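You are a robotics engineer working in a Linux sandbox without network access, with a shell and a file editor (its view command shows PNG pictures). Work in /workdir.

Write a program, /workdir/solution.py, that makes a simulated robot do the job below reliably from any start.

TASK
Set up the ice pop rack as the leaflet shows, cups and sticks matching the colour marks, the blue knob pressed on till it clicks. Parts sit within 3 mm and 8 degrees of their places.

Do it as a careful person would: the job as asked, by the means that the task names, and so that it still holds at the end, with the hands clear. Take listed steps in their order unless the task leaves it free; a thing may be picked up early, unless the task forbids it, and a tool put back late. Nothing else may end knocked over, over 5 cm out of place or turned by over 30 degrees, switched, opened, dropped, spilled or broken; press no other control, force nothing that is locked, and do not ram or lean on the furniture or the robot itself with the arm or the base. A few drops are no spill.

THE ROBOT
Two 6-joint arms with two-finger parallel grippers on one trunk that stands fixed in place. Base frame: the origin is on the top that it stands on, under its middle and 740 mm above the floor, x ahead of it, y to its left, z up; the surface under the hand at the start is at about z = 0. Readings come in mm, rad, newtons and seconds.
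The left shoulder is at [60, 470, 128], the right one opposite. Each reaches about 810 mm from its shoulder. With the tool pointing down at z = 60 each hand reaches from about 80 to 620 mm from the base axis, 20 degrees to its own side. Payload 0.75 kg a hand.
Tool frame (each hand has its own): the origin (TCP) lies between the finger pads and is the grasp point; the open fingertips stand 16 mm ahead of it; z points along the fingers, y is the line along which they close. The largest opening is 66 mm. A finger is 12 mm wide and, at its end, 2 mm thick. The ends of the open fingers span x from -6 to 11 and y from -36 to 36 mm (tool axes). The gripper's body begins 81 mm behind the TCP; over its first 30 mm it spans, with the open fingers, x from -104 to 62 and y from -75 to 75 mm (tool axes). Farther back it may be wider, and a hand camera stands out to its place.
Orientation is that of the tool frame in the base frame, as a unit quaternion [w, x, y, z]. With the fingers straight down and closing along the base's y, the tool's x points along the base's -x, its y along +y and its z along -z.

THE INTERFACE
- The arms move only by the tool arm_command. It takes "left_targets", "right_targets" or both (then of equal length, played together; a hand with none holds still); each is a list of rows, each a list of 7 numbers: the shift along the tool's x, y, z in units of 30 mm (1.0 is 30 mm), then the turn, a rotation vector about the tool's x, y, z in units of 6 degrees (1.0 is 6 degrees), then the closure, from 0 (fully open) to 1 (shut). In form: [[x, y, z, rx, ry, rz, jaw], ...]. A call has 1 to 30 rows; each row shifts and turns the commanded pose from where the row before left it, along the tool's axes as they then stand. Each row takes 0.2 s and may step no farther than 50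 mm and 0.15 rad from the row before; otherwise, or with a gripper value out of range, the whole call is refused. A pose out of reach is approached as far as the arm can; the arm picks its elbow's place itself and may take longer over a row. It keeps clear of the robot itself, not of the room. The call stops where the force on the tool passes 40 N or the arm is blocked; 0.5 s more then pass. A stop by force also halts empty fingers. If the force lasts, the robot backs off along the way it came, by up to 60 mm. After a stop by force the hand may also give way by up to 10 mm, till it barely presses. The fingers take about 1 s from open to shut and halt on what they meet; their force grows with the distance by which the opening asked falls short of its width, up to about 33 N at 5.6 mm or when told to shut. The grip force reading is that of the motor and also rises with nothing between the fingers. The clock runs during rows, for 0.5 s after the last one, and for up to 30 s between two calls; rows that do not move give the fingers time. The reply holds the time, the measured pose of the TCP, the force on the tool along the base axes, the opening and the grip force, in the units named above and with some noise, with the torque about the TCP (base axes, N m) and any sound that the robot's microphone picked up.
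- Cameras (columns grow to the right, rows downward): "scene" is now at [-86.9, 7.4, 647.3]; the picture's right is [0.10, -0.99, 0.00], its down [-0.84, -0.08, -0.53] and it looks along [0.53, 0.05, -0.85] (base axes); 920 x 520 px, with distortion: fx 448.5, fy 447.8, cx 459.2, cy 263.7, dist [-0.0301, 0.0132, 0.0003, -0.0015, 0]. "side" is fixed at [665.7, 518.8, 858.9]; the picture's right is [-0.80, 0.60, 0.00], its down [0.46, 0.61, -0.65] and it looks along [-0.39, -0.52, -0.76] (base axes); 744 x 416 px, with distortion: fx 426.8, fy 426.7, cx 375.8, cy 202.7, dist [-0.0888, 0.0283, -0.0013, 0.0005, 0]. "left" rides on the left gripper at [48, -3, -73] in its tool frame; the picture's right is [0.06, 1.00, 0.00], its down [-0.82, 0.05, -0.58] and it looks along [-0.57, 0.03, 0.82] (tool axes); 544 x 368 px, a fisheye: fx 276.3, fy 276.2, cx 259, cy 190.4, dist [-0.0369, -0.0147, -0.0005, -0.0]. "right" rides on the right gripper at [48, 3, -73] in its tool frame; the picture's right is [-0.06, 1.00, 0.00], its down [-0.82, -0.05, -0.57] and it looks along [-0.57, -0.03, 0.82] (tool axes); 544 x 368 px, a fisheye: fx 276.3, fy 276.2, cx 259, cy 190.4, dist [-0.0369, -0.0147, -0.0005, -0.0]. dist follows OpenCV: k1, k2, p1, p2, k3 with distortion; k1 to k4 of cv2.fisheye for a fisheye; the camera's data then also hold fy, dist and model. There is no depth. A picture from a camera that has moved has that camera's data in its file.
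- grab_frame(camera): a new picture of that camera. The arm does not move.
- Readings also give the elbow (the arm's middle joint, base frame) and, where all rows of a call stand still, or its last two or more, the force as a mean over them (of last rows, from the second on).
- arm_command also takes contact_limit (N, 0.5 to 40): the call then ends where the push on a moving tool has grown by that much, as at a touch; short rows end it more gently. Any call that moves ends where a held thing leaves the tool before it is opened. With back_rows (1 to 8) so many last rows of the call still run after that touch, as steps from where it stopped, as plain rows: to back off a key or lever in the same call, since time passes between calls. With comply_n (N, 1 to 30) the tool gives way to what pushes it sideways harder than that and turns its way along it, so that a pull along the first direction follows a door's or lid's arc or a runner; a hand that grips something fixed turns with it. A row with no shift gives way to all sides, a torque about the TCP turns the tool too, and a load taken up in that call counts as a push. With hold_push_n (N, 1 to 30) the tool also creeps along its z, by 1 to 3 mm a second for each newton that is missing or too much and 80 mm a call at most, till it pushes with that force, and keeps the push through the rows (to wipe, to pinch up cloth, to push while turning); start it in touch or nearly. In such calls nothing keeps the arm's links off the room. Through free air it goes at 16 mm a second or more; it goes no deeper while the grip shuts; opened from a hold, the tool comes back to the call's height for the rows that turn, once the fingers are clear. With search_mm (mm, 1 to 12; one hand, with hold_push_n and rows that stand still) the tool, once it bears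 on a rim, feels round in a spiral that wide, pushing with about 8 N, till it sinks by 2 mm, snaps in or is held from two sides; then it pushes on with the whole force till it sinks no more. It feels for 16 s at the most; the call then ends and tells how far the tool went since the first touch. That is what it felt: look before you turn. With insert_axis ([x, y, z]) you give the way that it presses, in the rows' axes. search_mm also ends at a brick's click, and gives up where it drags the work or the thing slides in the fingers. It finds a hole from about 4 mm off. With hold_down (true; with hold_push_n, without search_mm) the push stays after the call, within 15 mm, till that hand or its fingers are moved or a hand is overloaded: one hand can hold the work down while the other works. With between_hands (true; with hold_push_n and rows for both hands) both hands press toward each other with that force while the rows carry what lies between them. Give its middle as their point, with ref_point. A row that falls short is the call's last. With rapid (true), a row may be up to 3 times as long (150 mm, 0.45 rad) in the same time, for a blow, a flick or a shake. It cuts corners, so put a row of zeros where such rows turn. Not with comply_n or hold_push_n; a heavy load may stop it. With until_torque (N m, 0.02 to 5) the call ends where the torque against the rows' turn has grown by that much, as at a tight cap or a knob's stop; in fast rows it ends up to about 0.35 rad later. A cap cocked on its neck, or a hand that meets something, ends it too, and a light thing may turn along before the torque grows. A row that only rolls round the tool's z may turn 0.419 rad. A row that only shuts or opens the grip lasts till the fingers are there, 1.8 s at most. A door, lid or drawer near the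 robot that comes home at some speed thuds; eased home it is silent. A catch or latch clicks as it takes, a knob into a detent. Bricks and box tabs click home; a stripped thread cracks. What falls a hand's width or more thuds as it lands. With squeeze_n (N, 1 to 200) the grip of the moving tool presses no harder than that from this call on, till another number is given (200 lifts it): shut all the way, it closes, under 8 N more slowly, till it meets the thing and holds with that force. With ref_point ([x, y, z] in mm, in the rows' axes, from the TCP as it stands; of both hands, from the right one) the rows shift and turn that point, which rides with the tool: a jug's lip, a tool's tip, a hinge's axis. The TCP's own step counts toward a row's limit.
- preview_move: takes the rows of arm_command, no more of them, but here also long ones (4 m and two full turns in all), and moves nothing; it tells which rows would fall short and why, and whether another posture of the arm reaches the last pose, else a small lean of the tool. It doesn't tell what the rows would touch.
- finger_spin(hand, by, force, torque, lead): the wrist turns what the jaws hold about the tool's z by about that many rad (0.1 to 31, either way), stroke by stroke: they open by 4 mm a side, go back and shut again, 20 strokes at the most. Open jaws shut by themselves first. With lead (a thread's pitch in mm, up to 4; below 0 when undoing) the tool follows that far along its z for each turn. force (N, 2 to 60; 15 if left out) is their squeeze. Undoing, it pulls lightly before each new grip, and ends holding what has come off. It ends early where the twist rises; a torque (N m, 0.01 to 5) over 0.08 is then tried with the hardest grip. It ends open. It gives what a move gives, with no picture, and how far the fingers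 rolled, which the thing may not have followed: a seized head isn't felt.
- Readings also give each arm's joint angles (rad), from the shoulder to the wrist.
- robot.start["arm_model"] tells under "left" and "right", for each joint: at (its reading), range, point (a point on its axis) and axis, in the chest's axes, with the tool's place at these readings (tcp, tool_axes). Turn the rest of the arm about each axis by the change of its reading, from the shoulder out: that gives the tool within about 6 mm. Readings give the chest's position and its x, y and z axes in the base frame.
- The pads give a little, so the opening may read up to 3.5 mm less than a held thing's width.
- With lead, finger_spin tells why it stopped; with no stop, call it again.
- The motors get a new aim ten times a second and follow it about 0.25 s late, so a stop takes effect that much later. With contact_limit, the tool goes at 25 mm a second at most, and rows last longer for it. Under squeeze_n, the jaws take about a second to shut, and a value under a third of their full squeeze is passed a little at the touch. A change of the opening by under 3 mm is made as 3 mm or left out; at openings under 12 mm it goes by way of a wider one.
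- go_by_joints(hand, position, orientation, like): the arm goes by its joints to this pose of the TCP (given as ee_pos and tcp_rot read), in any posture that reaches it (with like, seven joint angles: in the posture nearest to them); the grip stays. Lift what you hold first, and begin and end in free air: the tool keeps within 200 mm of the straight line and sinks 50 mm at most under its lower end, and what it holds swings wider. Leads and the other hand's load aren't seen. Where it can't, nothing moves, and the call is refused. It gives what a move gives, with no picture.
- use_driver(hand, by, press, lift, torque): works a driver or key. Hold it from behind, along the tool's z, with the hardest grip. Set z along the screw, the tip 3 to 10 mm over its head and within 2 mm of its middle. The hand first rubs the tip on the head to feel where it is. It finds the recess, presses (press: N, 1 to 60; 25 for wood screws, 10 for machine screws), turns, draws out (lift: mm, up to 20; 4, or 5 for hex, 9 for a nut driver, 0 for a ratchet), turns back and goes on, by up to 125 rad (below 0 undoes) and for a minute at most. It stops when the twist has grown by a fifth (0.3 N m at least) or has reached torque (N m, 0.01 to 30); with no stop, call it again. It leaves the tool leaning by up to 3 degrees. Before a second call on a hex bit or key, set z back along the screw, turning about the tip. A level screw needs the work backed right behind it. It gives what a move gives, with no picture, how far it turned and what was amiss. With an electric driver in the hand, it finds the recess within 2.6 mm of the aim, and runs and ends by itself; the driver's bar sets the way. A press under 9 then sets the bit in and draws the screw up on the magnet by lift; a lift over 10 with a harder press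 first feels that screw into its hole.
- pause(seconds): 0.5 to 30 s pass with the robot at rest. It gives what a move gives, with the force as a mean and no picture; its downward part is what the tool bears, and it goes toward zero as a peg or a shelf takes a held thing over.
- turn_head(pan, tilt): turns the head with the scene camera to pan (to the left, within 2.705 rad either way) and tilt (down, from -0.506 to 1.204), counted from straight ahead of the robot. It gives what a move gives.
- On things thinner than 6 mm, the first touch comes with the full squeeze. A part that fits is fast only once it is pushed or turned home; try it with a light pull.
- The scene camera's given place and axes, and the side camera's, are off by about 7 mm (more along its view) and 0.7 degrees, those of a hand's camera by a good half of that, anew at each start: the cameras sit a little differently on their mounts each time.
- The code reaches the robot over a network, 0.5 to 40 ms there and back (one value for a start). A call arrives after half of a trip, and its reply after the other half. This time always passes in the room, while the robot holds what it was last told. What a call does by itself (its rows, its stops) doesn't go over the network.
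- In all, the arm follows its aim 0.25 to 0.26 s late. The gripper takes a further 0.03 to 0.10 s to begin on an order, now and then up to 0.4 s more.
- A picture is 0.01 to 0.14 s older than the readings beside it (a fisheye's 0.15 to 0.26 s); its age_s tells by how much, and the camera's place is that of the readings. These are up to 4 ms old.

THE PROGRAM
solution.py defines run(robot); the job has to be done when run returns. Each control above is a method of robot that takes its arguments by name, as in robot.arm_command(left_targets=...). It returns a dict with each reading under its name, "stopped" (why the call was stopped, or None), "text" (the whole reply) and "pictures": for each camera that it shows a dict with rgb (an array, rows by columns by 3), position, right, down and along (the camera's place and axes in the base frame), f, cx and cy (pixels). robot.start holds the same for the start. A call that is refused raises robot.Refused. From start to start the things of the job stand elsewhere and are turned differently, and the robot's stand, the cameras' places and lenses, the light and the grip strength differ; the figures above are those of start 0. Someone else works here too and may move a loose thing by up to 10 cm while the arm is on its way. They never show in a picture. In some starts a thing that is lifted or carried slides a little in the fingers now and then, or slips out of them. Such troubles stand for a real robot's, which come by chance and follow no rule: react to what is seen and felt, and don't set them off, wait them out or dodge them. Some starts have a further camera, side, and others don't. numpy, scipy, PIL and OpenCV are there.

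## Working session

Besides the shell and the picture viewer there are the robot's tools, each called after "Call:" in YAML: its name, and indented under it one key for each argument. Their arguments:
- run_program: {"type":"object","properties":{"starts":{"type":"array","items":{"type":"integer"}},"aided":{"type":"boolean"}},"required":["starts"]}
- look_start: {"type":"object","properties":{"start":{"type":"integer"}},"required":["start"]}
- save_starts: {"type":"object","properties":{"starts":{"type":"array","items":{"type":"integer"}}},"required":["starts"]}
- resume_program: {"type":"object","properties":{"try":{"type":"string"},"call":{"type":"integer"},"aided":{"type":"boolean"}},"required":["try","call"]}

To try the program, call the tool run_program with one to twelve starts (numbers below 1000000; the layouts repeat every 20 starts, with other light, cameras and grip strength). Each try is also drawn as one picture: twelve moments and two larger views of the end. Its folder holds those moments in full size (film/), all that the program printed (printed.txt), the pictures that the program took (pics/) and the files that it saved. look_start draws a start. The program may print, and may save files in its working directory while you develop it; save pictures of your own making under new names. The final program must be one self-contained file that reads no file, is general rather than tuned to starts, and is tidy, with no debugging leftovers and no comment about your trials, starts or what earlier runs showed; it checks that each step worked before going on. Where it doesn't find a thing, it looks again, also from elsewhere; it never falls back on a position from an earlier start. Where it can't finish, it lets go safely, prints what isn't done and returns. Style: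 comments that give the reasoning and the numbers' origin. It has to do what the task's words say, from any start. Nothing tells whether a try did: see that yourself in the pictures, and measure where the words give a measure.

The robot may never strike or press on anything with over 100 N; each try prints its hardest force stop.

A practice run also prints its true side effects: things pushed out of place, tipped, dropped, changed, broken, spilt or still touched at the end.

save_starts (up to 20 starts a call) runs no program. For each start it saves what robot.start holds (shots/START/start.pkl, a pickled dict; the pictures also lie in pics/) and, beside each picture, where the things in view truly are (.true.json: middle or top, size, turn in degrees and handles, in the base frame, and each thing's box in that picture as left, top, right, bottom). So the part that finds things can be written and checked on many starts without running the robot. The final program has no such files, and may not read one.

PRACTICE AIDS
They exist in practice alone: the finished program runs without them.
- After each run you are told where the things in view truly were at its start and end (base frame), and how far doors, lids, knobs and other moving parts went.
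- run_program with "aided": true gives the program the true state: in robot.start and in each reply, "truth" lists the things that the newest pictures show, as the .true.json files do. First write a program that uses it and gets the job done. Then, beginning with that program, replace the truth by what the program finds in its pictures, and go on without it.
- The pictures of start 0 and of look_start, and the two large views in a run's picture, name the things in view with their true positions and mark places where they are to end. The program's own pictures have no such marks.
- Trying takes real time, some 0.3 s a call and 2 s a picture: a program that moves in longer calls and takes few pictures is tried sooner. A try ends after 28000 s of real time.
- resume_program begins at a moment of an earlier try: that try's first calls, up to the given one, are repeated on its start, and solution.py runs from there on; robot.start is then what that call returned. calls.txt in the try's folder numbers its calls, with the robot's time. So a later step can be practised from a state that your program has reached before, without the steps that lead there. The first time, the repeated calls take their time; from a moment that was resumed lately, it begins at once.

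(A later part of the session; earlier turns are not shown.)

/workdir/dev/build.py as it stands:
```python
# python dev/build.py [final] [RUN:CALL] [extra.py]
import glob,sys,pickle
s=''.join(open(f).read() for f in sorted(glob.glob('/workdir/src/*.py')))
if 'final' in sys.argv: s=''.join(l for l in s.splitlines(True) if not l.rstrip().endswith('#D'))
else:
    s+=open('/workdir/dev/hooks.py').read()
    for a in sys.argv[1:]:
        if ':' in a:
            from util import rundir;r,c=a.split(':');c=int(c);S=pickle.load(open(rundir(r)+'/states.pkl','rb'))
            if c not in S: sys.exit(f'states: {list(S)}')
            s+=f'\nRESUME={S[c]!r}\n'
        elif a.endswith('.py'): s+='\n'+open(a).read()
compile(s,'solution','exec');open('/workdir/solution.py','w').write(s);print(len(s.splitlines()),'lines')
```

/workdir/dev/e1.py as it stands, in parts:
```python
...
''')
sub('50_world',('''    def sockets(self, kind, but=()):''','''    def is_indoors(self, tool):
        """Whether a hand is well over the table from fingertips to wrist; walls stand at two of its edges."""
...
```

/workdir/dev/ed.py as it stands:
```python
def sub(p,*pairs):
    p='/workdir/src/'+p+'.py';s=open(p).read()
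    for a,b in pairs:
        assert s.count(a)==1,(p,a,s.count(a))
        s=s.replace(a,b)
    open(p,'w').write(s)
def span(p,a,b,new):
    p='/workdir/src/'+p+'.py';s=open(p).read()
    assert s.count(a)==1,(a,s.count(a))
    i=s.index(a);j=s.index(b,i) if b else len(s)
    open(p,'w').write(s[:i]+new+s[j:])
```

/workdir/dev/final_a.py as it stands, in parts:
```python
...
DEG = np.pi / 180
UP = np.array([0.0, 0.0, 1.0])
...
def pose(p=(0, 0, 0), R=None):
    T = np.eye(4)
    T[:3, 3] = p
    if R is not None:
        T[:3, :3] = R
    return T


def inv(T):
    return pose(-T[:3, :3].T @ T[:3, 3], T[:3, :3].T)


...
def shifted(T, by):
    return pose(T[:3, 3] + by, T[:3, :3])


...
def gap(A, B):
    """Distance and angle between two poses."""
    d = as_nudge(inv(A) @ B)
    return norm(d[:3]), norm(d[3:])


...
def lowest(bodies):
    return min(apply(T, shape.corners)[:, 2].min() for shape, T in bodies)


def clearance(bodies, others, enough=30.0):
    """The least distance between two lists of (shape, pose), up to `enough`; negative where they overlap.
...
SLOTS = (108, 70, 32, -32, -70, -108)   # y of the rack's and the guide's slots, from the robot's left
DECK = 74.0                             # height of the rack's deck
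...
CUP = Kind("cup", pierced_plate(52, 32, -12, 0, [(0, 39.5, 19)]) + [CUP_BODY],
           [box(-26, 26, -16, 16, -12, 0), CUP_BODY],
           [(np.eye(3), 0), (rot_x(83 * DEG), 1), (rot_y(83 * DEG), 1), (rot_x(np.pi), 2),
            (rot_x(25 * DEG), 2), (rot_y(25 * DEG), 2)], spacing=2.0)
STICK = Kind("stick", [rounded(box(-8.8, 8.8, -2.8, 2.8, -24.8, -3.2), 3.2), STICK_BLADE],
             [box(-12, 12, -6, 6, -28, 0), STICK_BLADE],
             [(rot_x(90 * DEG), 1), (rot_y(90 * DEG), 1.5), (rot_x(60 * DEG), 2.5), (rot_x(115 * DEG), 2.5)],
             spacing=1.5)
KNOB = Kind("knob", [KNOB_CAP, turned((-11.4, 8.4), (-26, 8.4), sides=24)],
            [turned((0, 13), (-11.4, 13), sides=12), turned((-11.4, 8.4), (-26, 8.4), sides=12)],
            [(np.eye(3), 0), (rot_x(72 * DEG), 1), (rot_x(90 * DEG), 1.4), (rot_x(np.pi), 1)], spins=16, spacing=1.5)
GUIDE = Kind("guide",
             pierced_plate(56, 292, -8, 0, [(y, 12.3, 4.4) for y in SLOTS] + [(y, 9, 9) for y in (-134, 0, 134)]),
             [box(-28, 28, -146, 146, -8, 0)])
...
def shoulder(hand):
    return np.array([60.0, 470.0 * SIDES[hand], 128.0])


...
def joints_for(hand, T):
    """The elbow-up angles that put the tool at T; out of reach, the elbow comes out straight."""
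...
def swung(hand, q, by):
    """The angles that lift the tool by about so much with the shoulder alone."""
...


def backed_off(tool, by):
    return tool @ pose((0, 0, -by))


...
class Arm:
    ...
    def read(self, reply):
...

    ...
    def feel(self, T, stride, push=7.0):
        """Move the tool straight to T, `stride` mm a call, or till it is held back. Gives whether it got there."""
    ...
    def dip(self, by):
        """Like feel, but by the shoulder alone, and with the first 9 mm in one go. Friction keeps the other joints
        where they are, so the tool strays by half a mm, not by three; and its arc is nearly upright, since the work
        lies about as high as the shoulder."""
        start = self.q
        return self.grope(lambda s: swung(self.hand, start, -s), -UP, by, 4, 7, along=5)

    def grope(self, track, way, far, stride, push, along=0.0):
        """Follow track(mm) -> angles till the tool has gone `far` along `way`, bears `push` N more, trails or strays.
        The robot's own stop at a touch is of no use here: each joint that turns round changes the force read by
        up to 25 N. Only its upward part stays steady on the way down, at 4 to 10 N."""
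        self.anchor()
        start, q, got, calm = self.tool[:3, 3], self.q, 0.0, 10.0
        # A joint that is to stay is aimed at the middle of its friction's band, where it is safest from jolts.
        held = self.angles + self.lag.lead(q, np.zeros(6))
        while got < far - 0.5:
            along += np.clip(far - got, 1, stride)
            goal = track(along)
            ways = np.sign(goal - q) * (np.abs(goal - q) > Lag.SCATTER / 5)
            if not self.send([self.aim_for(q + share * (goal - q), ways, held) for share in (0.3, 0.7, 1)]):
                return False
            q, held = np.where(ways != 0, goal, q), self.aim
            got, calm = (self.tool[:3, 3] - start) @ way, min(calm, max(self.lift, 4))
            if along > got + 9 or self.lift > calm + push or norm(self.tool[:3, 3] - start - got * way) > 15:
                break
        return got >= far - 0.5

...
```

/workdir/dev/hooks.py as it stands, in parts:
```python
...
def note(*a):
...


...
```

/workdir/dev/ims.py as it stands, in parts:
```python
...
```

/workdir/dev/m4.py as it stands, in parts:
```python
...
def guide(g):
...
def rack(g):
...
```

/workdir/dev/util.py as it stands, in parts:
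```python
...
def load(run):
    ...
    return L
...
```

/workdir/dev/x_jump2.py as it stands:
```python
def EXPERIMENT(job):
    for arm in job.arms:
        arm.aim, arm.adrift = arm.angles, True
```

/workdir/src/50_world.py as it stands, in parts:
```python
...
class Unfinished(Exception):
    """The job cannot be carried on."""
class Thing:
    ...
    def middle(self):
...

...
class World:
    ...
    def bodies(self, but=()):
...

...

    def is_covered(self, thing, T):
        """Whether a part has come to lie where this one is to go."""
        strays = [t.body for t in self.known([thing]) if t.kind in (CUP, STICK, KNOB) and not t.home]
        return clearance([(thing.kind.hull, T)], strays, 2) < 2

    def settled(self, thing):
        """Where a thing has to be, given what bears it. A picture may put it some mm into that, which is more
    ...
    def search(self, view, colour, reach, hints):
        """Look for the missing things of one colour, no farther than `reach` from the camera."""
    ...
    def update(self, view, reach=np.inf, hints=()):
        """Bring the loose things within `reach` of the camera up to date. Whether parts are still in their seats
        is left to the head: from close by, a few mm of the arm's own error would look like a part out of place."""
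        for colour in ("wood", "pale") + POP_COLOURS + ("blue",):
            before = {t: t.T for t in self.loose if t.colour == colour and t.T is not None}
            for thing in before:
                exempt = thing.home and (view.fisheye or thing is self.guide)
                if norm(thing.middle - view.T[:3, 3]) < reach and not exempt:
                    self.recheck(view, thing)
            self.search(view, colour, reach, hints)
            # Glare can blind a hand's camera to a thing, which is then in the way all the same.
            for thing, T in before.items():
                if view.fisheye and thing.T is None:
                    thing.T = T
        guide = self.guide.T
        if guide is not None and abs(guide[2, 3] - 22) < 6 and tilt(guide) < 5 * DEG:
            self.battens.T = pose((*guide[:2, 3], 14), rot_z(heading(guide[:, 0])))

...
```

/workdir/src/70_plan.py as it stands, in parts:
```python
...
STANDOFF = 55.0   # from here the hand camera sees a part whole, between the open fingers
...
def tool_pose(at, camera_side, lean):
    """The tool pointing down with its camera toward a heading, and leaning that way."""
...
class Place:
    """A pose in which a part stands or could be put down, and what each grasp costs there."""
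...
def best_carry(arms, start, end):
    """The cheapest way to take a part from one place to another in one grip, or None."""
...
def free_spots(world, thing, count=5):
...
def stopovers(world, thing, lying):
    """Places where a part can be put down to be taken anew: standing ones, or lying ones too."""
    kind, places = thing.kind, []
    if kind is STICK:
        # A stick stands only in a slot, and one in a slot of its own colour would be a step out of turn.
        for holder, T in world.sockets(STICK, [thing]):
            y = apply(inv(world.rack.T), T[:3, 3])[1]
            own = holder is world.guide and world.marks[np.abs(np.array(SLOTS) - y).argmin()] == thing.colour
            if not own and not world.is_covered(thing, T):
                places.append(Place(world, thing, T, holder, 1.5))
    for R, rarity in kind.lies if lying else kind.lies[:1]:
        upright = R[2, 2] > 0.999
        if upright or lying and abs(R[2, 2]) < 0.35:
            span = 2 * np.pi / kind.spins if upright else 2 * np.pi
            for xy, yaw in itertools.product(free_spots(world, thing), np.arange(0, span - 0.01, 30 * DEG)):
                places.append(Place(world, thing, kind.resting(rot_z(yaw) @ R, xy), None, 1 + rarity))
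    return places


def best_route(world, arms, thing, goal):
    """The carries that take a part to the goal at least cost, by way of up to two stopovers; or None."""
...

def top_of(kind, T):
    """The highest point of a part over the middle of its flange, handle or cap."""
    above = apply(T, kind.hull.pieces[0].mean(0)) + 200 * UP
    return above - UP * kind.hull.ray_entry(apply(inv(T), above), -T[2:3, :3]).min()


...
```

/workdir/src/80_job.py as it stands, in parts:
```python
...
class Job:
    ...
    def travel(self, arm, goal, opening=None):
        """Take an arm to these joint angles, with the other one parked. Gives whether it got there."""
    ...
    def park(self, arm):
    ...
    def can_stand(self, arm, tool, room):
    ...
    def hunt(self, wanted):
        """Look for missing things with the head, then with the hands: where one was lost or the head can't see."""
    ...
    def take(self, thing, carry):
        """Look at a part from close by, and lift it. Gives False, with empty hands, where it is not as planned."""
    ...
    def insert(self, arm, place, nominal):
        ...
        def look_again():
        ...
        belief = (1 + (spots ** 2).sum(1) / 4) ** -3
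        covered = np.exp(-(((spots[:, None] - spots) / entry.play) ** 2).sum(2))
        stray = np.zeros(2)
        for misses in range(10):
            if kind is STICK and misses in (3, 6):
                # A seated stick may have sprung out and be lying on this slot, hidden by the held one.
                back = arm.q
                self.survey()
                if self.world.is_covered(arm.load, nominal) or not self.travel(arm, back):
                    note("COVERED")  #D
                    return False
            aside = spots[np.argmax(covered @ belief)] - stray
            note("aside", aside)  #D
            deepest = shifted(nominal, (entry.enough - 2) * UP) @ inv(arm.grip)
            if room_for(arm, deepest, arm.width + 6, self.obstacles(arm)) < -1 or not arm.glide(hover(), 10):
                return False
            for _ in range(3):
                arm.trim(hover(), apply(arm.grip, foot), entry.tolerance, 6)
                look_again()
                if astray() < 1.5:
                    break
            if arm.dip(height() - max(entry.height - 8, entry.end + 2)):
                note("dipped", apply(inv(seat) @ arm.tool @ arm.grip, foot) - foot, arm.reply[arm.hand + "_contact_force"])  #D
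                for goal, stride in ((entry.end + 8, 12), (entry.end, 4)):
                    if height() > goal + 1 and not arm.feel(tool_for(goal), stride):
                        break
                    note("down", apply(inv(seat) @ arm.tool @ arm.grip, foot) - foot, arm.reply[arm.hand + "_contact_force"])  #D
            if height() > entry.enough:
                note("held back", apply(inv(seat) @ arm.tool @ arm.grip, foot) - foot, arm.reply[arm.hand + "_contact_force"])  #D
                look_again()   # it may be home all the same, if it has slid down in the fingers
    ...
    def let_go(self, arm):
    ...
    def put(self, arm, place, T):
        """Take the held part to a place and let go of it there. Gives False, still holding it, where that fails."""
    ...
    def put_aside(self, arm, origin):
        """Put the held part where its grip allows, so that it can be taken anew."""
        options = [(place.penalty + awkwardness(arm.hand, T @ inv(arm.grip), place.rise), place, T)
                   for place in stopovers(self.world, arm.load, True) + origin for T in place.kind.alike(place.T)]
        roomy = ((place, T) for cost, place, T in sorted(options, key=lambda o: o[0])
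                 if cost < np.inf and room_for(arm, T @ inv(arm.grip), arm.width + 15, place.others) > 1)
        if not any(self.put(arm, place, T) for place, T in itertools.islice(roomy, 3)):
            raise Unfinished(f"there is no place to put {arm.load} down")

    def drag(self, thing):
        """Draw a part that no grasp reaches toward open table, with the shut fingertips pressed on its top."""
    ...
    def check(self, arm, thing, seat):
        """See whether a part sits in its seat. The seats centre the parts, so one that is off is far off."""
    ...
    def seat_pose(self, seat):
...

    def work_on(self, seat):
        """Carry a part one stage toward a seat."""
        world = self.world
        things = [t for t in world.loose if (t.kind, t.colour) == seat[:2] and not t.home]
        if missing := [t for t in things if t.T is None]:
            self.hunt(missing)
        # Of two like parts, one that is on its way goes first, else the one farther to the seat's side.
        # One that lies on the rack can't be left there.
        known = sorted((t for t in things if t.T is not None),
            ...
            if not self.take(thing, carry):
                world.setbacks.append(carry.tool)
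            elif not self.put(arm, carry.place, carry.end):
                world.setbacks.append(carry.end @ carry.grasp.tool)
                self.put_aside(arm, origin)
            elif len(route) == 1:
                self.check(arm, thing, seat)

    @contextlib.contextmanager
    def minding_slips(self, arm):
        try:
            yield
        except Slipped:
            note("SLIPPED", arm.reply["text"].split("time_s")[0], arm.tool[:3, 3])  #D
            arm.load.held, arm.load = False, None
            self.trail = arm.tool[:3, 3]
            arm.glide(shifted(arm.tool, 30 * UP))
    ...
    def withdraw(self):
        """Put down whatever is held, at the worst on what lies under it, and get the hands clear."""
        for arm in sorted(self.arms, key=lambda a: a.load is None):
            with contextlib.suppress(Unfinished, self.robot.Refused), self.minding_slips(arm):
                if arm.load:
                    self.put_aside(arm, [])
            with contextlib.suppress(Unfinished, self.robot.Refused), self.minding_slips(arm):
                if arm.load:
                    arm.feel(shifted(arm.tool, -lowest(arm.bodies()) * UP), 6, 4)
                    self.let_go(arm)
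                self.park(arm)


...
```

```bash
cd /workdir; cat > dev/_t.py <<'EOF'
import glob,re,collections,numpy as np
rows=[]
for f in sorted(glob.glob('/workdir/runs/0[123]*/notes.txt')):
    run=int(f.split('/')[-2][:3])
    if run not in (16,19,22,23,24,28,32,33): continue
    L=open(f).read().split('\n');kind=None;cur=None
    for l in L:
        if '=====' in l: kind='stick' if 'stick' in l else 'cup' if 'cup' in l else 'guide' if 'guide' in l else 'knob'
        if '] error' in l: cur=[]
        elif '] feel' in l and cur is not None:
            m=re.search(r'feel (\S+) (\S+) (\S+) \[(.*?)\] \[(.*?)\]',l);cur.append((float(m[1]),float(m[2]),float(m[3]),[float(x) for x in m[5].split(',')][2]))
        elif ('] dipped' in l or '] held back' in l) and cur:
            rows.append((f.split('/')[-2],kind,'dipped' in l,cur));cur=None
for kind in('stick','cup','guide','knob'):
    R=[r for r in rows if r[1]==kind]
    ok=[r for r in R if r[2]];bad=[r for r in R if not r[2]]
    print(kind,'dips',len(R),'ok',len(ok),'miss',len(bad))
    for lag in (3,4,5,6,7,8,9):
        print('  lag>',lag,'ok',sum(any(a-g>lag for a,g,_,_ in r[3][:-1]) for r in ok),end=';')
    print()
    def stall(c): return [i for i in range(1,len(c)) if c[i][1]-c[i-1][1]<0.7 and c[i][0]-c[i-1][0]>3]
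    print('  ok with a stall',sum(bool(stall(r[3])) for r in ok))
    print('  miss: steps after first stall',collections.Counter(len(r[3])-1-stall(r[3])[0] if stall(r[3]) else None for r in bad))
    if bad: print('  miss last lag',np.percentile([r[3][-1][0]-r[3][-1][1] for r in bad],[10,50,90]),'force',np.percentile([r[3][-1][3] for r in bad],[10,50,90,100]))
    if kind=='stick':
        for r in [r for r in ok if stall(r[3])][:25]: print('   ',r[0],[(a,g,f) for a,g,_,f in r[3]])
EOF
python dev/_t.py
```

```text
stick dips 702 ok 492 miss 210
  lag> 3 ok 113;  lag> 4 ok 46;  lag> 5 ok 22;  lag> 6 ok 14;  lag> 7 ok 9;  lag> 8 ok 2;  lag> 9 ok 0;
  ok with a stall 22
  miss: steps after first stall Counter({1: 127, 2: 42, 0: 35, None: 5, 3: 1})
  miss last lag [ 7.512 10.84  12.392] force [ 1.28  9.85 16.74 24.3 ]
    016_start26 [(9.0, 10.98, -8.4), (13.0, 11.49, 1.9), (17.0, 17.27, 5.5), (18.0, 17.47, 2.7), (19.0, 17.87, 3.7)]
    016_start38 [(9.0, 7.24, 0.1), (13.0, 12.99, -6.0), (17.0, 13.58, 6.0), (21.0, 17.81, 4.9), (22.02, 18.81, 5.7)]
    019_start43 [(9.0, 7.09, 5.7), (13.0, 15.16, -4.9), (16.62, 15.77, 5.6), (19.64, 20.85, -4.8)]
    019_start44 [(9.0, 3.3, 5.2), (13.0, 10.8, -5.4), (17.0, 10.8, -0.7), (21.0, 18.21, -8.6)]
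    019_start58 [(9.0, 5.12, 6.0), (13.0, 13.61, -0.2), (17.0, 13.78, 6.0), (21.0, 20.74, -6.9)]
    022_start60 [(9.0, 5.35, 6.1), (13.0, 8.67, 6.6), (17.0, 8.67, -0.6), (21.0, 16.22, 5.8), (22.07, 19.94, 5.3)]
    022_start68 [(9.0, 8.26, -1.0), (13.0, 8.27, 1.2), (17.0, 15.41, 1.4), (18.0, 17.22, 2.6)]
    022_start69 [(9.0, 8.36, -2.9), (13.0, 13.27, -7.6), (16.83, 13.45, 2.8), (20.49, 19.5, -7.8)]
    022_start75 [(9.0, 6.98, 1.2), (13.0, 11.74, -6.2), (17.0, 11.53, 6.6), (21.0, 19.46, -8.4)]
    022_start76 [(9.0, 8.15, -1.8), (13.0, 14.11, -6.2), (17.0, 14.71, -0.2), (21.0, 19.96, 1.5)]
    022_start77 [(9.0, 6.01, 7.1), (13.0, 9.03, 10.5), (17.0, 9.03, 1.5), (21.0, 17.95, 5.2)]
    022_start78 [(9.0, 10.01, -2.6), (13.0, 14.63, -2.7), (16.29, 14.72, 4.0), (19.48, 18.43, 3.2)]
    022_start78 [(9.0, 11.19, -9.1), (13.0, 11.58, 8.1), (17.0, 18.52, -5.0)]
    023_start80 [(9.0, 6.97, 6.3), (13.0, 14.2, -6.7), (16.39, 14.53, 5.5), (19.45, 21.06, -5.5)]
    023_start91 [(9.0, 8.33, -0.7), (13.0, 8.53, -0.5), (17.0, 14.45, 9.1), (18.49, 18.86, -1.6)]
    023_start94 [(9.0, 5.92, 6.5), (13.0, 9.55, 3.3), (17.0, 9.65, 1.5), (21.0, 22.92, -3.4)]
    023_start96 [(9.0, 8.47, -6.5), (13.0, 9.08, 2.3), (17.0, 15.53, -6.6), (20.44, 16.01, 6.6), (23.41, 21.27, -3.0)]
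    024_start101 [(9.0, 9.18, -7.2), (13.0, 9.7, 5.9), (17.0, 16.33, 3.1), (18.33, 18.9, -6.3)]
    024_start103 [(9.0, 8.79, -1.7), (13.0, 11.68, -3.0), (17.0, 11.68, 5.0), (21.0, 19.77, 1.9)]
    024_start113 [(9.0, 8.98, -0.4), (13.0, 8.97, 1.8), (17.0, 9.07, 8.6), (21.0, 20.88, 1.3)]
    028_start123 [(9.0, 8.19, -0.1), (13.0, 8.89, -1.1), (17.0, 8.89, 8.1), (21.0, 18.17, 2.7)]
    028_start134 [(9.0, 6.92, -0.1), (13.0, 13.74, -5.8), (16.7, 13.54, 5.8), (20.6, 20.27, -0.9)]
cup dips 455 ok 438 miss 17
  lag> 3 ok 60;  lag> 4 ok 20;  lag> 5 ok 11;  lag> 6 ok 4;  lag> 7 ok 2;  lag> 8 ok 1;  lag> 9 ok 0;
  ok with a stall 23
  miss: steps after first stall Counter({1: 7, 0: 5, 2: 3, 3: 1, None: 1})
  miss last lag [ 4.828  9.85  11.898] force [ 1.72  8.8  14.68 15.2 ]
guide dips 77 ok 73 miss 4
  lag> 3 ok 16;  lag> 4 ok 8;  lag> 5 ok 4;  lag> 6 ok 2;  lag> 7 ok 1;  lag> 8 ok 1;  lag> 9 ok 0;
  ok with a stall 8
  miss: steps after first stall Counter({1: 1, 0: 1, None: 1, 2: 1})
  miss last lag [ 5.234 10.4   12.136] force [ 4.01  5.9  12.34 14.8 ]
knob dips 79 ok 73 miss 6
  lag> 3 ok 14;  lag> 4 ok 6;  lag> 5 ok 4;  lag> 6 ok 1;  lag> 7 ok 0;  lag> 8 ok 0;  lag> 9 ok 0;
  ok with a stall 6
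  miss: steps after first stall Counter({1: 4, 2: 2})
  miss last lag [ 8.405 10.205 12.24 ] force [ 5.75  9.25 14.5  19.  ]
```

```bash
cd /workdir; sed -n 338,356p runs/029_start156/calls.txt; ls runs | tail -8; cat runs/030_start156/printed.txt runs/031_start156/printed.txt | head -40; cat dev/t_trouble.py; cat dev/t_plan.py | head -40
```

```text
338 490.0 s arm_command
339 493.3 s arm_command
340 493.3 s grab_frame
341 494.6 s arm_command
342 495.7 s arm_command
343 495.7 s grab_frame
344 496.9 s arm_command
345 498.0 s arm_command
346 499.1 s arm_command
347 500.2 s arm_command
348 501.4 s arm_command
349 501.4 s grab_frame
350 502.6 s arm_command
351 503.9 s arm_command
352 505.1 s arm_command
353 506.2 s arm_command
354 506.2 s grab_frame
355 507.5 s arm_command
356 508.6 s arm_command
029_start156
029_start157
029_start159
030_start156
031_start156
032_start156
033_start156
034_start156
time_s: 501.4
left_ee_pos: [243.5, 473.0, 230.8]
left_tcp_rot: [-0.013, 0.017, 1.0, 0.011]
left_contact_force: [3.7, 0.1, 0.1]
left_torque: [-0.07, -0.05, -0.02]
left_width: 37.8
left_finger_force: 0.0
left_joint angles: [0.007, -0.565, 0.0, 2.08, -0.021, 1.655, -0.03]
left_elbow: [-51.0, 471.1, 413.1]
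right_ee_pos: [381.6, -21.6, 165.3]
right_tcp_rot: [-0.104, 0.699, -0.698, -0.118]
right_contact_force: [-5.9, -7.8, 6.5]
right_torque: [-0.22, 0.07, 0.07]
right_width: 22.8
right_finger_force: 33.5
right_joint angles: [0.871, 0.541, 0.0, 1.028, 0.222, 1.347, -0.728]
right_elbow: [191.8, -312.9, 354.8]
right joints allow a turn about the tool's z of: [3.665, -2.269]
chest position: [-0.1, 0.1, 127.9]
chest axes: [[1.0, 0.0, 0.0001], [0.0, 1.0, 0.0], [-0.0001, 0.0, 1.0]]
head pan, tilt: [0.248, 0.888]
None [('red ice pop stick', [227.0, -319.0, 48.0], 0), ('red ice pop stick', [375.0, 109.0, 100.0], 90), ('stick guide', [380.0, 50.0, 90.0], 0)]
None [('red ice pop stick', [227.0, -319.0, 48.0], 0), ('red ice pop stick', [375.0, 109.0, 100.0], 90), ('stick guide', [380.0, 50.0, 90.0], 0)]
None [('red ice pop stick', [227.0, -319.0, 48.0], 0), ('red ice pop stick', [375.0, 109.0, 100.0], 90), ('stick guide', [380.0, 50.0, 90.0], 0)]
[380.9, -22.4, 169.3] [-5.0, -6.3, 2.6] None None
[('yel', [379.0, -19.0, 136.0], 1, -90.0), ('red', [379.0, 159.0, 80.0], 0, -90.0), ('sti', [380.0, 51.0, 90.0], 0, -90.0)]
[('yel', [380.0, -19.0, 136.0], 1, -90.0), ('red', [379.0, 159.0, 80.0], 0, -90.0), ('sti', [380.0, 51.0, 90.0], 0, -90.0)]
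[('yel', [380.0, -19.0, 136.0], 1, -90.0), ('red', [379.0, 159.0, 80.0], 0, -90.0), ('sti', [380.0, 51.0, 90.0], 0, -90.0)]
# python t_trouble.py RUN... : the stages that did not go as planned
import sys,glob,re
for r in sys.argv[1:]:
  r,*s=r.split('/')
  for f in sorted(glob.glob(f'/workdir/runs/{int(r):03d}_start{s[0] if s else "*"}/notes.txt')):
    txt=open(f).read();st=re.split(r'(?m)^(?=.*=====)',txt);out=[];n=0;held=0
    for k,b in enumerate(st):
        L=[re.sub(r' +',' ',l) for l in b.strip().split('\n')]
        bad=[l for l in L if re.search(r"CHECK FAILED|SLIPPED|no way|hunt|stop |REFUSED|lost \['|FAILED|SQUARED",l)]
        h=sum('held back' in l for l in L);held+=h
        if k and 'drag' not in L[0] and 'review' not in L[0] and 'now lost' not in L[0]:
            n+=1
            if not any(' grip ' in l or 'SLIPPED' in l for l in L): bad+=['  NOT TAKEN: '+' | '.join(l.split('] ',1)[1] for l in L[1:] if re.search('seen off|at grasp|width|check',l))[-200:]]
        if 'drag' in L[0]:
            d=[l for l in L if 'dragged' in l]
            if not d or abs(float(d[0].split('[')[2].split()[2]))>4: bad+=d or ['  not dragged']
        if h>2: bad.append(f'  held back {h} times')
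        if bad: out+=[L[0][:150].replace('===== ','')]+['     '+l[:230] for l in bad]
    last=txt.strip().split('\n')[-1]
    print('#',f.split('/')[3],n,'stages',held,'held back',last.split(']')[0]+']');[print('  ',o) for o in out]
import sys,time
from lib import *
from t_survey import NAMES
RACKS={0:(327,-50),1:(378,-51),2:(380,-50),3:(380,50),4:(330,0),5:(380,-50),6:(380,-50),7:(330,-100),8:(380,-50),9:(380,-50),10:(380,-50),11:(380,-50),12:(380,-50),13:(380,-150),14:(330,50),15:(380,50),16:(380,50),17:(330,0),18:(380,50),19:(380,0)}
class Rb: 
    def __init__(s,st): s.start=st
def world(i):
    s=start(i);w=World()
    v=View(s['pictures']['scene'],[(STAND,np.eye(4))]+[b for h in SIDES for b in arm_bodies(h,joints_read(h,s),66)])
    w.find_table(v);w.find_rack(v);w.find_leaflet(v);w.update(v);w.rack.T=pose((*RACKS[i],74))
    for t in w.pops+[w.knob,w.guide]: t.T=None
    for t in truth(i):
        k=next((v for n,v in NAMES.items() if t['name'].endswith(n)),None)
        if k is None: continue
        if 'rest' in k:
            x=min([x for x in w.rests if x.kind.name==k],key=lambda x:60 if x.T is None else norm(x.middle-t['centre']))
        else: x=next(x for x in w.loose if x.kind.name==k and x.T is None and (k not in('cup','stick') or t['name'].startswith(x.colour)))
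        R=rot_z((t['yaw']-90)*DEG)@rot_x(t['tilt']*DEG);x.T=pose(t['centre']-R@x.kind.hull.middle,R)
    return w,[Arm(Rb(s),h) for h in SIDES]
if __name__=='__main__':
  for i in map(int,sys.argv[1:]):
    w,arms=world(i);out=[];t0=time.time()
    seats=[(CUP,c,y,12,w.rack) for c,y in zip(w.marks,SLOTS)]+[(GUIDE,'pale',0,20,w.rack),(KNOB,'blue',0,46,w.guide)]+[(STICK,c,y,48,w.guide) for c,y in zip(w.marks,SLOTS)]
    for kind,c,y,z,holder in seats:
        ts=[t for t in w.loose if t.kind is kind and t.colour==c and not t.home];T=w.rack.T@pose((0,y,z))
        t=max(ts,key=lambda t:t.middle[1])
        r=best_route(w,arms,t,Place(w,t,T,holder))
        out.append(kind.name[0]+':'+('NONE' if not r else '>'.join(f"{c.arm.hand[0]}{c.grasp.width}@{c.grasp.lean/DEG:.0f}" for c in r)+f'({sum(c.cost for c in r):.0f})'))
        t.T=T;t.home=True
    print(i,f'{time.time()-t0:.0f}s',*out,flush=True)
```

```bash
cd /workdir; cp -r src dev/src_ctx14_before; grep -l REFUSED runs/0[123]*/notes.txt | wc -l; cat > dev/_e.py <<'EOF'
from ed import *
sub('50_world',
('''    def is_covered(self, thing, T):
        """Whether a part has come to lie where this one is to go."""
        strays = [t.body for t in self.known([thing]) if t.kind in (CUP, STICK, KNOB) and not t.home]
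        return clearance([(thing.kind.hull, T)], strays, 2) < 2
''','''    def strays_at(self, thing, T):
        """The parts that have come to stand or lie where this one is to go."""
        return [t for t in self.known([thing]) if t.kind in (CUP, STICK, KNOB) and not t.home
                and clearance([(thing.kind.hull, T)], [t.body], 2) < 2]
'''),
('''        is left to the head: from close by, a few mm of the arm's own error would look like a part out of place."""
''','''        is left to the head: from close by, a few mm of the arm's own error would look like a part out of place.
        The guide stays once it is on its posts, and so do the cups under it."""
'''),
('''(view.fisheye or thing is self.guide)''','''(view.fisheye or self.guide.home and thing.kind in (GUIDE, CUP))'''))
sub('70_plan',
('not world.is_covered(thing, T)','not world.strays_at(thing, T)'),
('''def top_of(kind, T):''','''def best_way_aside(world, arms, thing):
    """The cheapest carry that takes a part to some other place; or None."""
    start = Place(world, thing, world.settled(thing))
    carries = [best_carry(arms, start, p) for p in stopovers(world, thing, True) if gap(p.T, start.T)[0] > 15]
    return min(filter(None, carries), key=lambda c: c.cost + c.place.penalty, default=None)


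def top_of(kind, T):'''))
sub('60_arm',
('''        lies about as high as the shoulder."""
        start = self.q
        return self.grope(lambda s: swung(self.hand, start, -s), -UP, by, 4, 7, along=5)

    def grope(self, track, way, far, stride, push, along=0.0):''',
'''        lies about as high as the shoulder. It gives up early, since pressing beside a seat jogs the seated parts."""
        start = self.q
        return self.grope(lambda s: swung(self.hand, start, -s), -UP, by, 4, 7, trail=7, along=5)

    def grope(self, track, way, far, stride, push, trail=9.0, along=0.0):'''),
('if along > got + 9 or','if along > got + trail or'))
sub('80_job',
('self.world.is_covered(arm.load, nominal)','self.world.strays_at(arm.load, nominal)'),
('''entry.tolerance, 6)
                look_again()
''','''entry.tolerance, 6)
                if arm.reply["stopped"]:   # this high up, only something unforeseen can be in the way
                    return False
                look_again()
'''),
('''        if not any(self.put(arm, place, T) for place, T in itertools.islice(roomy, 3)):
            raise Unfinished(f"there is no place to put {arm.load} down")
''','''        if any(self.put(arm, place, T) for place, T in itertools.islice(roomy, 3)):
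            return
        # It may have slid in the fingers so far that it fits no place; then open table takes it as it hangs.
        tools = (tool_pose((*xy, 140), side * DEG, lean * DEG) for xy in free_spots(self.world, arm.load)
                 for lean in (0, 20) for side in range(0, 360, 45))
        if not any(self.can_stand(arm, T, 25) and self.travel(arm, joints_for(arm.hand, T)) for T in tools):
            raise Unfinished(f"there is no place to put {arm.load} down")
        note("LET DOWN")  #D
        self.let_down(arm)

    def let_down(self, arm):
        """Lower the held part till it or the hand touches something, and let go."""
        arm.feel(shifted(arm.tool, -lowest(arm.bodies()) * UP), 6, 4)
        self.let_go(arm)
'''),
('''                    arm.feel(shifted(arm.tool, -lowest(arm.bodies()) * UP), 6, 4)
                    self.let_go(arm)
                self.park(arm)''','''                    self.let_down(arm)
                self.park(arm)'''))
span('80_job','    def work_on(self, seat):','    @contextlib.contextmanager','''    def next_carry(self, seat):
        """The part to move next for a seat, and its carry, which is None where no grasp serves."""
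        world, goal = self.world, self.seat_pose(seat)
        things = [t for t in world.loose if (t.kind, t.colour) == seat[:2] and not t.home]
        if missing := [t for t in things if t.T is None]:
            self.hunt(missing)
        # Of two like parts, one that is on its way goes first, else the one farther to the seat's side.
        # One that lies on the rack can't be left there.
        known = sorted((t for t in things if t.T is not None),
                       key=lambda t: (t is not self.handled, -t.middle[1] * seat.y))
        known = [t for t in known if t.middle[2] > DECK] or known
        if not known:
            raise Unfinished(f"{things[0]} is not to be found")
        if strays := world.strays_at(known[0], goal):
            note("STRAY", strays[0])  #D
            return strays[0], best_way_aside(world, self.arms, strays[0])
        for thing in known:
            if route := best_route(world, self.arms, thing, Place(world, thing, goal, self.holder(seat))):
                self.route = route  #D
                return thing, route[0]
        return known[0], None

    def work_on(self, seat):
        """Carry a part one stage toward a seat, or out of its way."""
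        self.route = []  #D
        world, (thing, carry) = self.world, self.next_carry(seat)
        if carry is None:
            return self.drag(thing)
        note("=====", thing, thing.middle, seat.y, [(c.arm.hand, c.grasp.width, round(c.grasp.lean / DEG), round(float(c.cost), 1)) for c in self.route or [carry]])  #D
        self.handled, self.trail = thing, thing.middle
        arm, homeward = carry.arm, gap(carry.end, self.seat_pose(seat))[0] < 1
        if not self.travel(arm, joints_for(arm.hand, backed_off(carry.tool, STANDOFF)), carry.grasp.opening):
            world.setbacks.append(carry.tool)
            return
        if homeward and gap(thing.T, carry.end)[0] < 12 and self.check(arm, thing, seat):
            return
        origin = [Place(world, thing, carry.tool @ inv(carry.grasp.tool))] * (thing.kind is GUIDE)
        with self.minding_slips(arm):
            if not self.take(thing, carry):
                world.setbacks.append(carry.tool)
            elif not self.put(arm, carry.place, carry.end):
                world.setbacks.append(carry.end @ carry.grasp.tool)
                self.put_aside(arm, origin)
            elif homeward:
                self.check(arm, thing, seat)

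''')
EOF
dev/py _e.py; grep -n "is_covered" src/*; cat > dev/_t.py <<'EOF'
from t_plan import *
for i in range(20):
    w,arms=world(i)
    seats=[(CUP,c,y,12,w.rack) for c,y in zip(w.marks,SLOTS)]+[(GUIDE,'pale',0,20,w.rack),(KNOB,'blue',0,46,w.guide)]+[(STICK,c,y,48,w.guide) for c,y in zip(w.marks,SLOTS)]
    best=(99,)
    for kind,c,y,z,holder in seats:
        for t in w.pops+[w.knob]:
            d=clearance([(kind.hull,w.rack.T@pose((0,y,z)))],[t.body],40)
            best=min(best,(round(d),kind.name,y,str(t)))
    print(i,best)
EOF
dev/py _t.py
```

```text
1
0 (30, 'guide', 0, 'the red cup')
1 (38, 'cup', 70, 'the red cup')
2 (40, 'cup', -108, 'the green cup')
3 (34, 'guide', 0, 'the green cup')
4 (34, 'guide', 0, 'the red cup')
5 (40, 'cup', -108, 'the green cup')
6 (21, 'guide', 0, 'the green cup')
7 (30, 'guide', 0, 'the red cup')
8 (33, 'guide', 0, 'the red cup')
9 (17, 'guide', 0, 'the red cup')
10 (21, 'guide', 0, 'the red cup')
11 (31, 'guide', 0, 'the red cup')
12 (32, 'guide', 0, 'the yellow cup')
13 (20, 'guide', 0, 'the red cup')
14 (38, 'guide', 0, 'the green cup')
15 (26, 'guide', 0, 'the green cup')
16 (27, 'cup', -70, 'the knob')
17 (33, 'guide', 0, 'the green cup')
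18 (16, 'guide', 0, 'the red cup')
19 (12, 'cup', 108, 'the green cup')
```

```bash
cd /workdir/dev; python build.py 32/156:413 x_jump2.py
```

```text
2351 lines
```

Call:
resume_program:
  try: "029_start156"
  call: 388

```text
start 156: the program ran to its end; ended at 1182 s after 463 calls; force stops 0; side effects: none; picture: runs/035_start156/film.png
truly, at the start (base frame, mm): red ice pop cup middle [483.0, 229.0, 37.0], turned -80.0 degrees; red ice pop stick middle [227.0, -319.0, 48.0], turned -91.0 degrees; yellow ice pop cup middle [165.0, 257.0, 37.0], turned 28.0 degrees; yellow ice pop stick middle [540.0, -176.0, 48.0], turned -87.0 degrees; green ice pop cup middle [465.0, -77.0, 37.0], turned -169.0 degrees; green ice pop stick middle [229.0, -215.0, 48.0], turned -91.0 degrees; yellow ice pop cup middle [489.0, 330.0, 37.0], turned -2.0 degrees; yellow ice pop stick middle [228.0, -267.0, 48.0], turned -91.0 degrees; green ice pop cup middle [469.0, 481.0, 37.0], turned 113.0 degrees; green ice pop stick middle [546.0, -280.0, 48.0], turned -87.0 degrees; red ice pop cup middle [154.0, 161.0, 37.0], turned -116.0 degrees; red ice pop stick middle [543.0, -228.0, 48.0], turned -87.0 degrees; stick guide middle [255.0, 50.0, 18.0], turned -90.0 degrees; lock knob middle [320.0, -32.0, 13.0], turned 8.0 degrees; wooden rest middle [255.0, 50.0, 7.0], turned -90.0 degrees; cup rest middle [270.0, 355.0, 33.0], turned -90.0 degrees
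truly, at the end (base frame, mm): red ice pop cup middle [380.0, 158.0, 49.0], turned -90.0 degrees; red ice pop stick middle [379.0, 158.0, 80.0], turned -91.0 degrees; yellow ice pop cup middle [380.0, 18.0, 49.0], turned 88.0 degrees; yellow ice pop stick middle [379.0, 119.0, 80.0], turned -90.0 degrees; green ice pop cup middle [380.0, -20.0, 49.0], turned -90.0 degrees; green ice pop stick middle [379.0, 81.0, 80.0], turned -90.0 degrees; yellow ice pop cup middle [379.0, 120.0, 49.0], turned -90.0 degrees; yellow ice pop stick middle [380.0, 18.0, 80.0], turned -91.0 degrees; green ice pop cup middle [380.0, 82.0, 49.0], turned 89.0 degrees; green ice pop stick middle [380.0, -21.0, 80.0], turned -89.0 degrees; red ice pop cup middle [379.0, -58.0, 49.0], turned -90.0 degrees; red ice pop stick middle [381.0, -59.0, 80.0], turned 90.0 degrees; stick guide middle [380.0, 49.0, 90.0], turned -90.0 degrees; lock knob middle [380.0, 50.0, 108.0], turned -37.0 degrees; cup rest middle [270.0, 355.0, 33.0], turned -90.0 degrees; cup rest middle [385.0, 355.0, 33.0], turned -90.0 degrees
The rack is set up.
```

```bash
cd /workdir; grep "=====\|STRAY\|COVERED\|LET DOWN\|held back\|FAILED\|SQUARED\|stop" runs/035_start156/notes.txt | cut -c1-170; python dev/t_trouble.py 35
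```

```text
[0 541s] ===== the yellow stick [382.18 -20.28  83.1 ] 70 [('left', 24, 20, 1.0)]
[32 582s] held back [ 1.44 -1.9  62.  ] [-3.4, 2.7, 10.2]
[54 602s] held back [-0.65  0.09 62.03] [-10.3, 9.9, 6.5]
[60 607s] held back [ 0.48  0.93 61.95] [-12.1, 10.3, 4.5]
[64 613s] COVERED
[87 646s] ===== the red stick [381.83 114.43 100.  ] 108 [('left', 24, 90, 1.6), ('left', 24, 50, 9.8)]
[107 685s] ===== the red stick [149.4  121.35   6.83] 108 [('left', 24, 50, 9.5)]
[111 696s] ===== the red stick [ 233.23 -319.65   48.44] 108 [('right', 24, 20, 1.0), ('left', 24, 20, 0.6)]
[129 730s] held back [-1.85 -2.   57.19] [3.7, 6.1, 14.6]
[153 759s] ===== the red stick [383.34  17.37  83.29] 108 [('left', 24, 20, 0.6)]
[186 805s] ===== the yellow stick [387.95 -20.67  77.64] 70 [('left', 24, 20, 1.0)]
[211 837s] held back [ 0.36 -0.8  56.59] [-4.9, 4.4, 8.1]
[234 862s] ===== the green stick [ 234.18 -218.23   46.  ] 32 [('right', 24, 30, 4.1)]
[261 898s] held back [-1.46 -1.67 57.07] [-15.8, -22.2, -4.4]
[289 926s] held back [-1.31 -3.94 57.19] [14.4, 18.0, 19.6]
[326 966s] ===== the yellow stick [ 229.02 -270.33   47.1 ] -32 [('right', 24, 20, 0.9)]
[362 1015s] ===== the green stick [ 550.53 -279.08   48.39] -70 [('right', 24, 20, 0.6)]
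[395 1061s] ===== drag the red stick [ 75.5  172.14   5.99] left [ 74.25 -74.25   0.  ] [-0.25  0.07 -0.97]
[407 1089s] ===== the red stick [146.06  96.57   6.36] -108 [('right', 24, 60, 11.8)]
[448 1156s] ===== review the red stick -108 right 24 10 0.20
[450 1162s] ===== review the green stick -70 right 24 20 0.60
[452 1163s] ===== review the yellow stick -32 left 24 20 0.60
[455 1172s] ===== review the green stick 32 left 24 10 0.20
[457 1174s] ===== review the yellow stick 70 left 24 10 0.20
[459 1176s] ===== review the red stick 108 left 24 10 0.20
# 035_start156 10 stages 7 held back [463 1182s]
   [0 541s] the yellow stick [382.18 -20.28 83.1 ] 70 [('left', 24, 20, 1.0)]
          held back 3 times
   [107 685s] the red stick [149.4 121.35 6.83] 108 [('left', 24, 50, 9.5)]
          NOT TAKEN: seen off by [-84.07 1.42 -62.98 10.82 -67.69 36. ]
```

```bash
cd /workdir; sed -n '/^\[87 /,/^\[113 /p' runs/035_start156/notes.txt | cut -c1-170; ls runs/035_start156/v010* runs/035_start156/v011[01]*; cd dev; ./py ims.py 2 0.6 35/156:107 35/156:109 35/156:111 35/156:87
```

```text
[87 646s] survey lost []
[87 646s] ===== the red stick [381.83 114.43 100.  ] 108 [('left', 24, 90, 1.6), ('left', 24, 50, 9.8)]
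[89 658s] hover [382.35 113.62  97.88] tilt 91
[89 658s] seen off by [-0.18 -2.52  0.76  0.54 -1.06  1.09]
[91 661s] near [382.23 113.95  98.07] tilt 91
[91 661s] seen off by [-0.04  0.21 -0.32 -0.02  0.16 -0.12]
[92 662s] feel 7.00 5.98 22.25 [ 0.09 -0.08 -5.99] [1.6, -3.9, 5.9]
[93 663s] feel 14.00 12.97 22.25 [  0.28  -0.35 -12.98] [2.8, -3.9, 5.1]
[94 664s] feel 21.00 19.30 22.25 [  1.29  -0.83 -19.27] [2.5, -3.5, 6.2]
[95 665s] feel 23.95 21.90 22.25 [  1.39  -1.02 -21.87] [6.5, -7.4, 13.1]
[95 665s] at grasp [-0.13  1.27 -0.33  0.24  0.19  0.07]
[96 666s] width 23.00 [ 2.38  1.72 -0.34  0.36 -0.3   0.31]
[99 672s] grip [ 0.05  0.08 -2.19  0.45  0.9   1.13] 0.89 0.89
[101 675s] feel 3.00 2.99 13.27 [ 0.01  0.01 -3.  ] [1.1, -3.3, 6.0]
[102 676s] feel 6.00 5.25 13.27 [-0.25  0.21 -5.27] [0.3, -3.2, 5.0]
[103 677s] feel 9.00 8.32 13.27 [-0.33  0.22 -8.36] [-1.2, -3.9, 10.2]
[103 677s] set down 0.89
[107 685s] survey lost []
[107 685s] ===== the red stick [149.4  121.35   6.83] 108 [('left', 24, 50, 9.5)]
[109 691s] hover [ 98.8  158.    27.41] tilt 117
[109 691s] seen off by [-84.07   1.42 -62.98  10.82 -67.69  36.  ]
[111 696s] survey lost []
[111 696s] ===== the red stick [ 233.23 -319.65   48.44] 108 [('right', 24, 20, 1.0), ('left', 24, 20, 0.6)]
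[113 707s] hover [ 231.8  -319.27   48.26] tilt 0
runs/035_start156/v0107_survey.jpg
runs/035_start156/v0109_hover.jpg
runs/035_start156/v0111_survey.jpg
```

View /tmp/a.png

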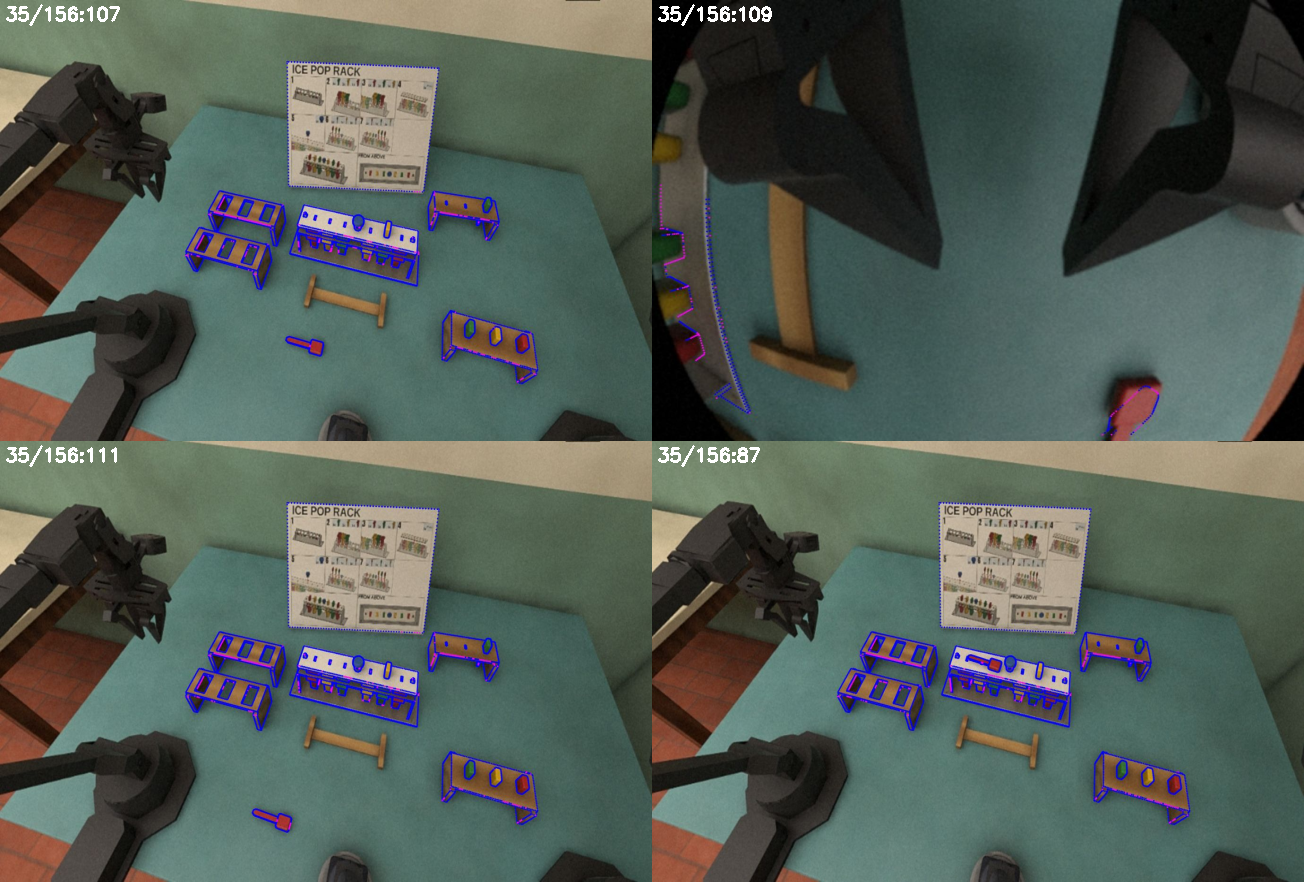

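```bash
cd /workdir; head -3 runs/034_start156/calls.txt; grep -n " 651\.\| 650\.\| 690\.\| 689\." runs/034_start156/calls.txt; cd dev; python build.py 34/156:93 x_jump2.py
```

```text
1 0.8 s go_by_joints
2 4.1 s arm_command
3 4.8 s go_by_joints
480:480 651.1 s arm_command
481:481 651.1 s grab_frame
500:500 689.5 s arm_command
501:501 689.5 s grab_frame
2351 lines
```

Call:
resume_program:
  try: "034_start156"
  call: 481

```text
start 156: the program ran to its end; ended at 1066 s after 298 calls; force stops 0; side effects: none; picture: runs/036_start156/film.png
truly, at the start (base frame, mm): red ice pop cup middle [483.0, 229.0, 37.0], turned -80.0 degrees; red ice pop stick middle [227.0, -319.0, 48.0], turned -91.0 degrees; yellow ice pop cup middle [165.0, 257.0, 37.0], turned 28.0 degrees; yellow ice pop stick middle [540.0, -176.0, 48.0], turned -87.0 degrees; green ice pop cup middle [465.0, -77.0, 37.0], turned -169.0 degrees; green ice pop stick middle [229.0, -215.0, 48.0], turned -91.0 degrees; yellow ice pop cup middle [489.0, 330.0, 37.0], turned -2.0 degrees; yellow ice pop stick middle [228.0, -267.0, 48.0], turned -91.0 degrees; green ice pop cup middle [469.0, 481.0, 37.0], turned 113.0 degrees; green ice pop stick middle [546.0, -280.0, 48.0], turned -87.0 degrees; red ice pop cup middle [154.0, 161.0, 37.0], turned -116.0 degrees; red ice pop stick middle [543.0, -228.0, 48.0], turned -87.0 degrees; stick guide middle [255.0, 50.0, 18.0], turned -90.0 degrees; lock knob middle [320.0, -32.0, 13.0], turned 8.0 degrees; wooden rest middle [255.0, 50.0, 7.0], turned -90.0 degrees; cup rest middle [270.0, 355.0, 33.0], turned -90.0 degrees
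truly, at the end (base frame, mm): red ice pop cup middle [380.0, 158.0, 49.0], turned -90.0 degrees; red ice pop stick middle [381.0, -59.0, 80.0], turned -90.0 degrees; yellow ice pop cup middle [380.0, 19.0, 49.0], turned 90.0 degrees; yellow ice pop stick middle [379.0, 121.0, 80.0], turned -90.0 degrees; green ice pop cup middle [380.0, -20.0, 49.0], turned -90.0 degrees; green ice pop stick middle [379.0, 82.0, 80.0], turned -90.0 degrees; yellow ice pop cup middle [379.0, 120.0, 49.0], turned -90.0 degrees; yellow ice pop stick middle [380.0, 18.0, 80.0], turned -90.0 degrees; green ice pop cup middle [380.0, 82.0, 49.0], turned 89.0 degrees; green ice pop stick middle [381.0, -20.0, 80.0], turned -89.0 degrees; red ice pop cup middle [379.0, -58.0, 49.0], turned -90.0 degrees; red ice pop stick middle [379.0, 159.0, 80.0], turned 90.0 degrees; stick guide middle [380.0, 50.0, 90.0], turned -90.0 degrees; lock knob middle [380.0, 50.0, 108.0], turned -38.0 degrees; cup rest middle [270.0, 355.0, 33.0], turned -90.0 degrees; cup rest middle [385.0, 355.0, 33.0], turned -90.0 degrees
The rack is set up.
```

```bash
cd /workdir; grep "=====\|STRAY\|COVERED\|LET DOWN\|held back\|FAILED\|SQUARED\|stop" runs/036_start156/notes.txt | cut -c1-170; cat > dev/x_letdown.py <<'EOF'
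# practise the last resort of put_aside: once for each kind, the insertion is skipped and no stopover is offered
_put = Job.put
_done = set()
def put(job, arm, place, T):
    kind = arm.load.kind
    if kind is GUIDE or (kind, job.count.get(kind, 0)) in _done or job.count.get(kind, 0) >= (1 if kind is KNOB else 2):
        return _put(job, arm, place, T)
    return False
_down = Job.let_down
def let_down(job, arm):
    kind = arm.load.kind
    job.count[kind] = job.count.get(kind, 0) + 1
    _down(job, arm)
Job.put, Job.let_down, Job.count = put, let_down, {}
EOF
cd dev; python build.py x_letdown.py
```

```text
[0 651s] STRAY the yellow stick
[0 651s] ===== the yellow stick [383.05 158.75  81.66] 108 [('left', 24, 20, 1.0)]
[33 699s] ===== the red stick [382.21 107.53  97.94] 108 [('right', 24, 50, 11.2), ('left', 24, 10, 0.2)]
[66 757s] ===== the red stick [382.94 119.14  81.78] 108 [('left', 24, 10, 0.2)]
[84 781s] held back [ 0.66 -0.65 53.94] [-6.5, 6.1, 8.9]
[103 802s] ===== the yellow stick [382.91 -19.99  81.51] 70 [('left', 24, 20, 1.0)]
[121 828s] held back [ 0.86  0.11 54.86] [-8.6, 8.4, 9.1]
[135 842s] held back [ 0.34 -2.14 55.26] [-10.8, 10.6, 7.1]
[155 864s] ===== the green stick [ 235.1  -215.82   47.54] 32 [('right', 24, 30, 4.1)]
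[176 894s] held back [ 0.3  -3.3  57.18] [3.8, 5.6, 10.2]
[197 919s] ===== the yellow stick [ 233.27 -267.74   47.98] -32 [('right', 24, 20, 0.9)]
[226 960s] ===== the green stick [ 550.45 -279.09   48.39] -70 [('right', 24, 20, 0.6)]
[253 998s] ===== the red stick [ 231.   -320.48   48.44] -108 [('right', 24, 10, 0.2)]
[283 1040s] ===== review the red stick -108 right 24 10 0.20
[285 1046s] ===== review the green stick -70 right 24 20 0.60
[287 1048s] ===== review the yellow stick -32 left 24 20 0.60
[290 1056s] ===== review the green stick 32 left 24 10 0.20
[292 1058s] ===== review the yellow stick 70 left 24 10 0.20
[294 1060s] ===== review the red stick 108 left 24 10 0.20
2360 lines
```

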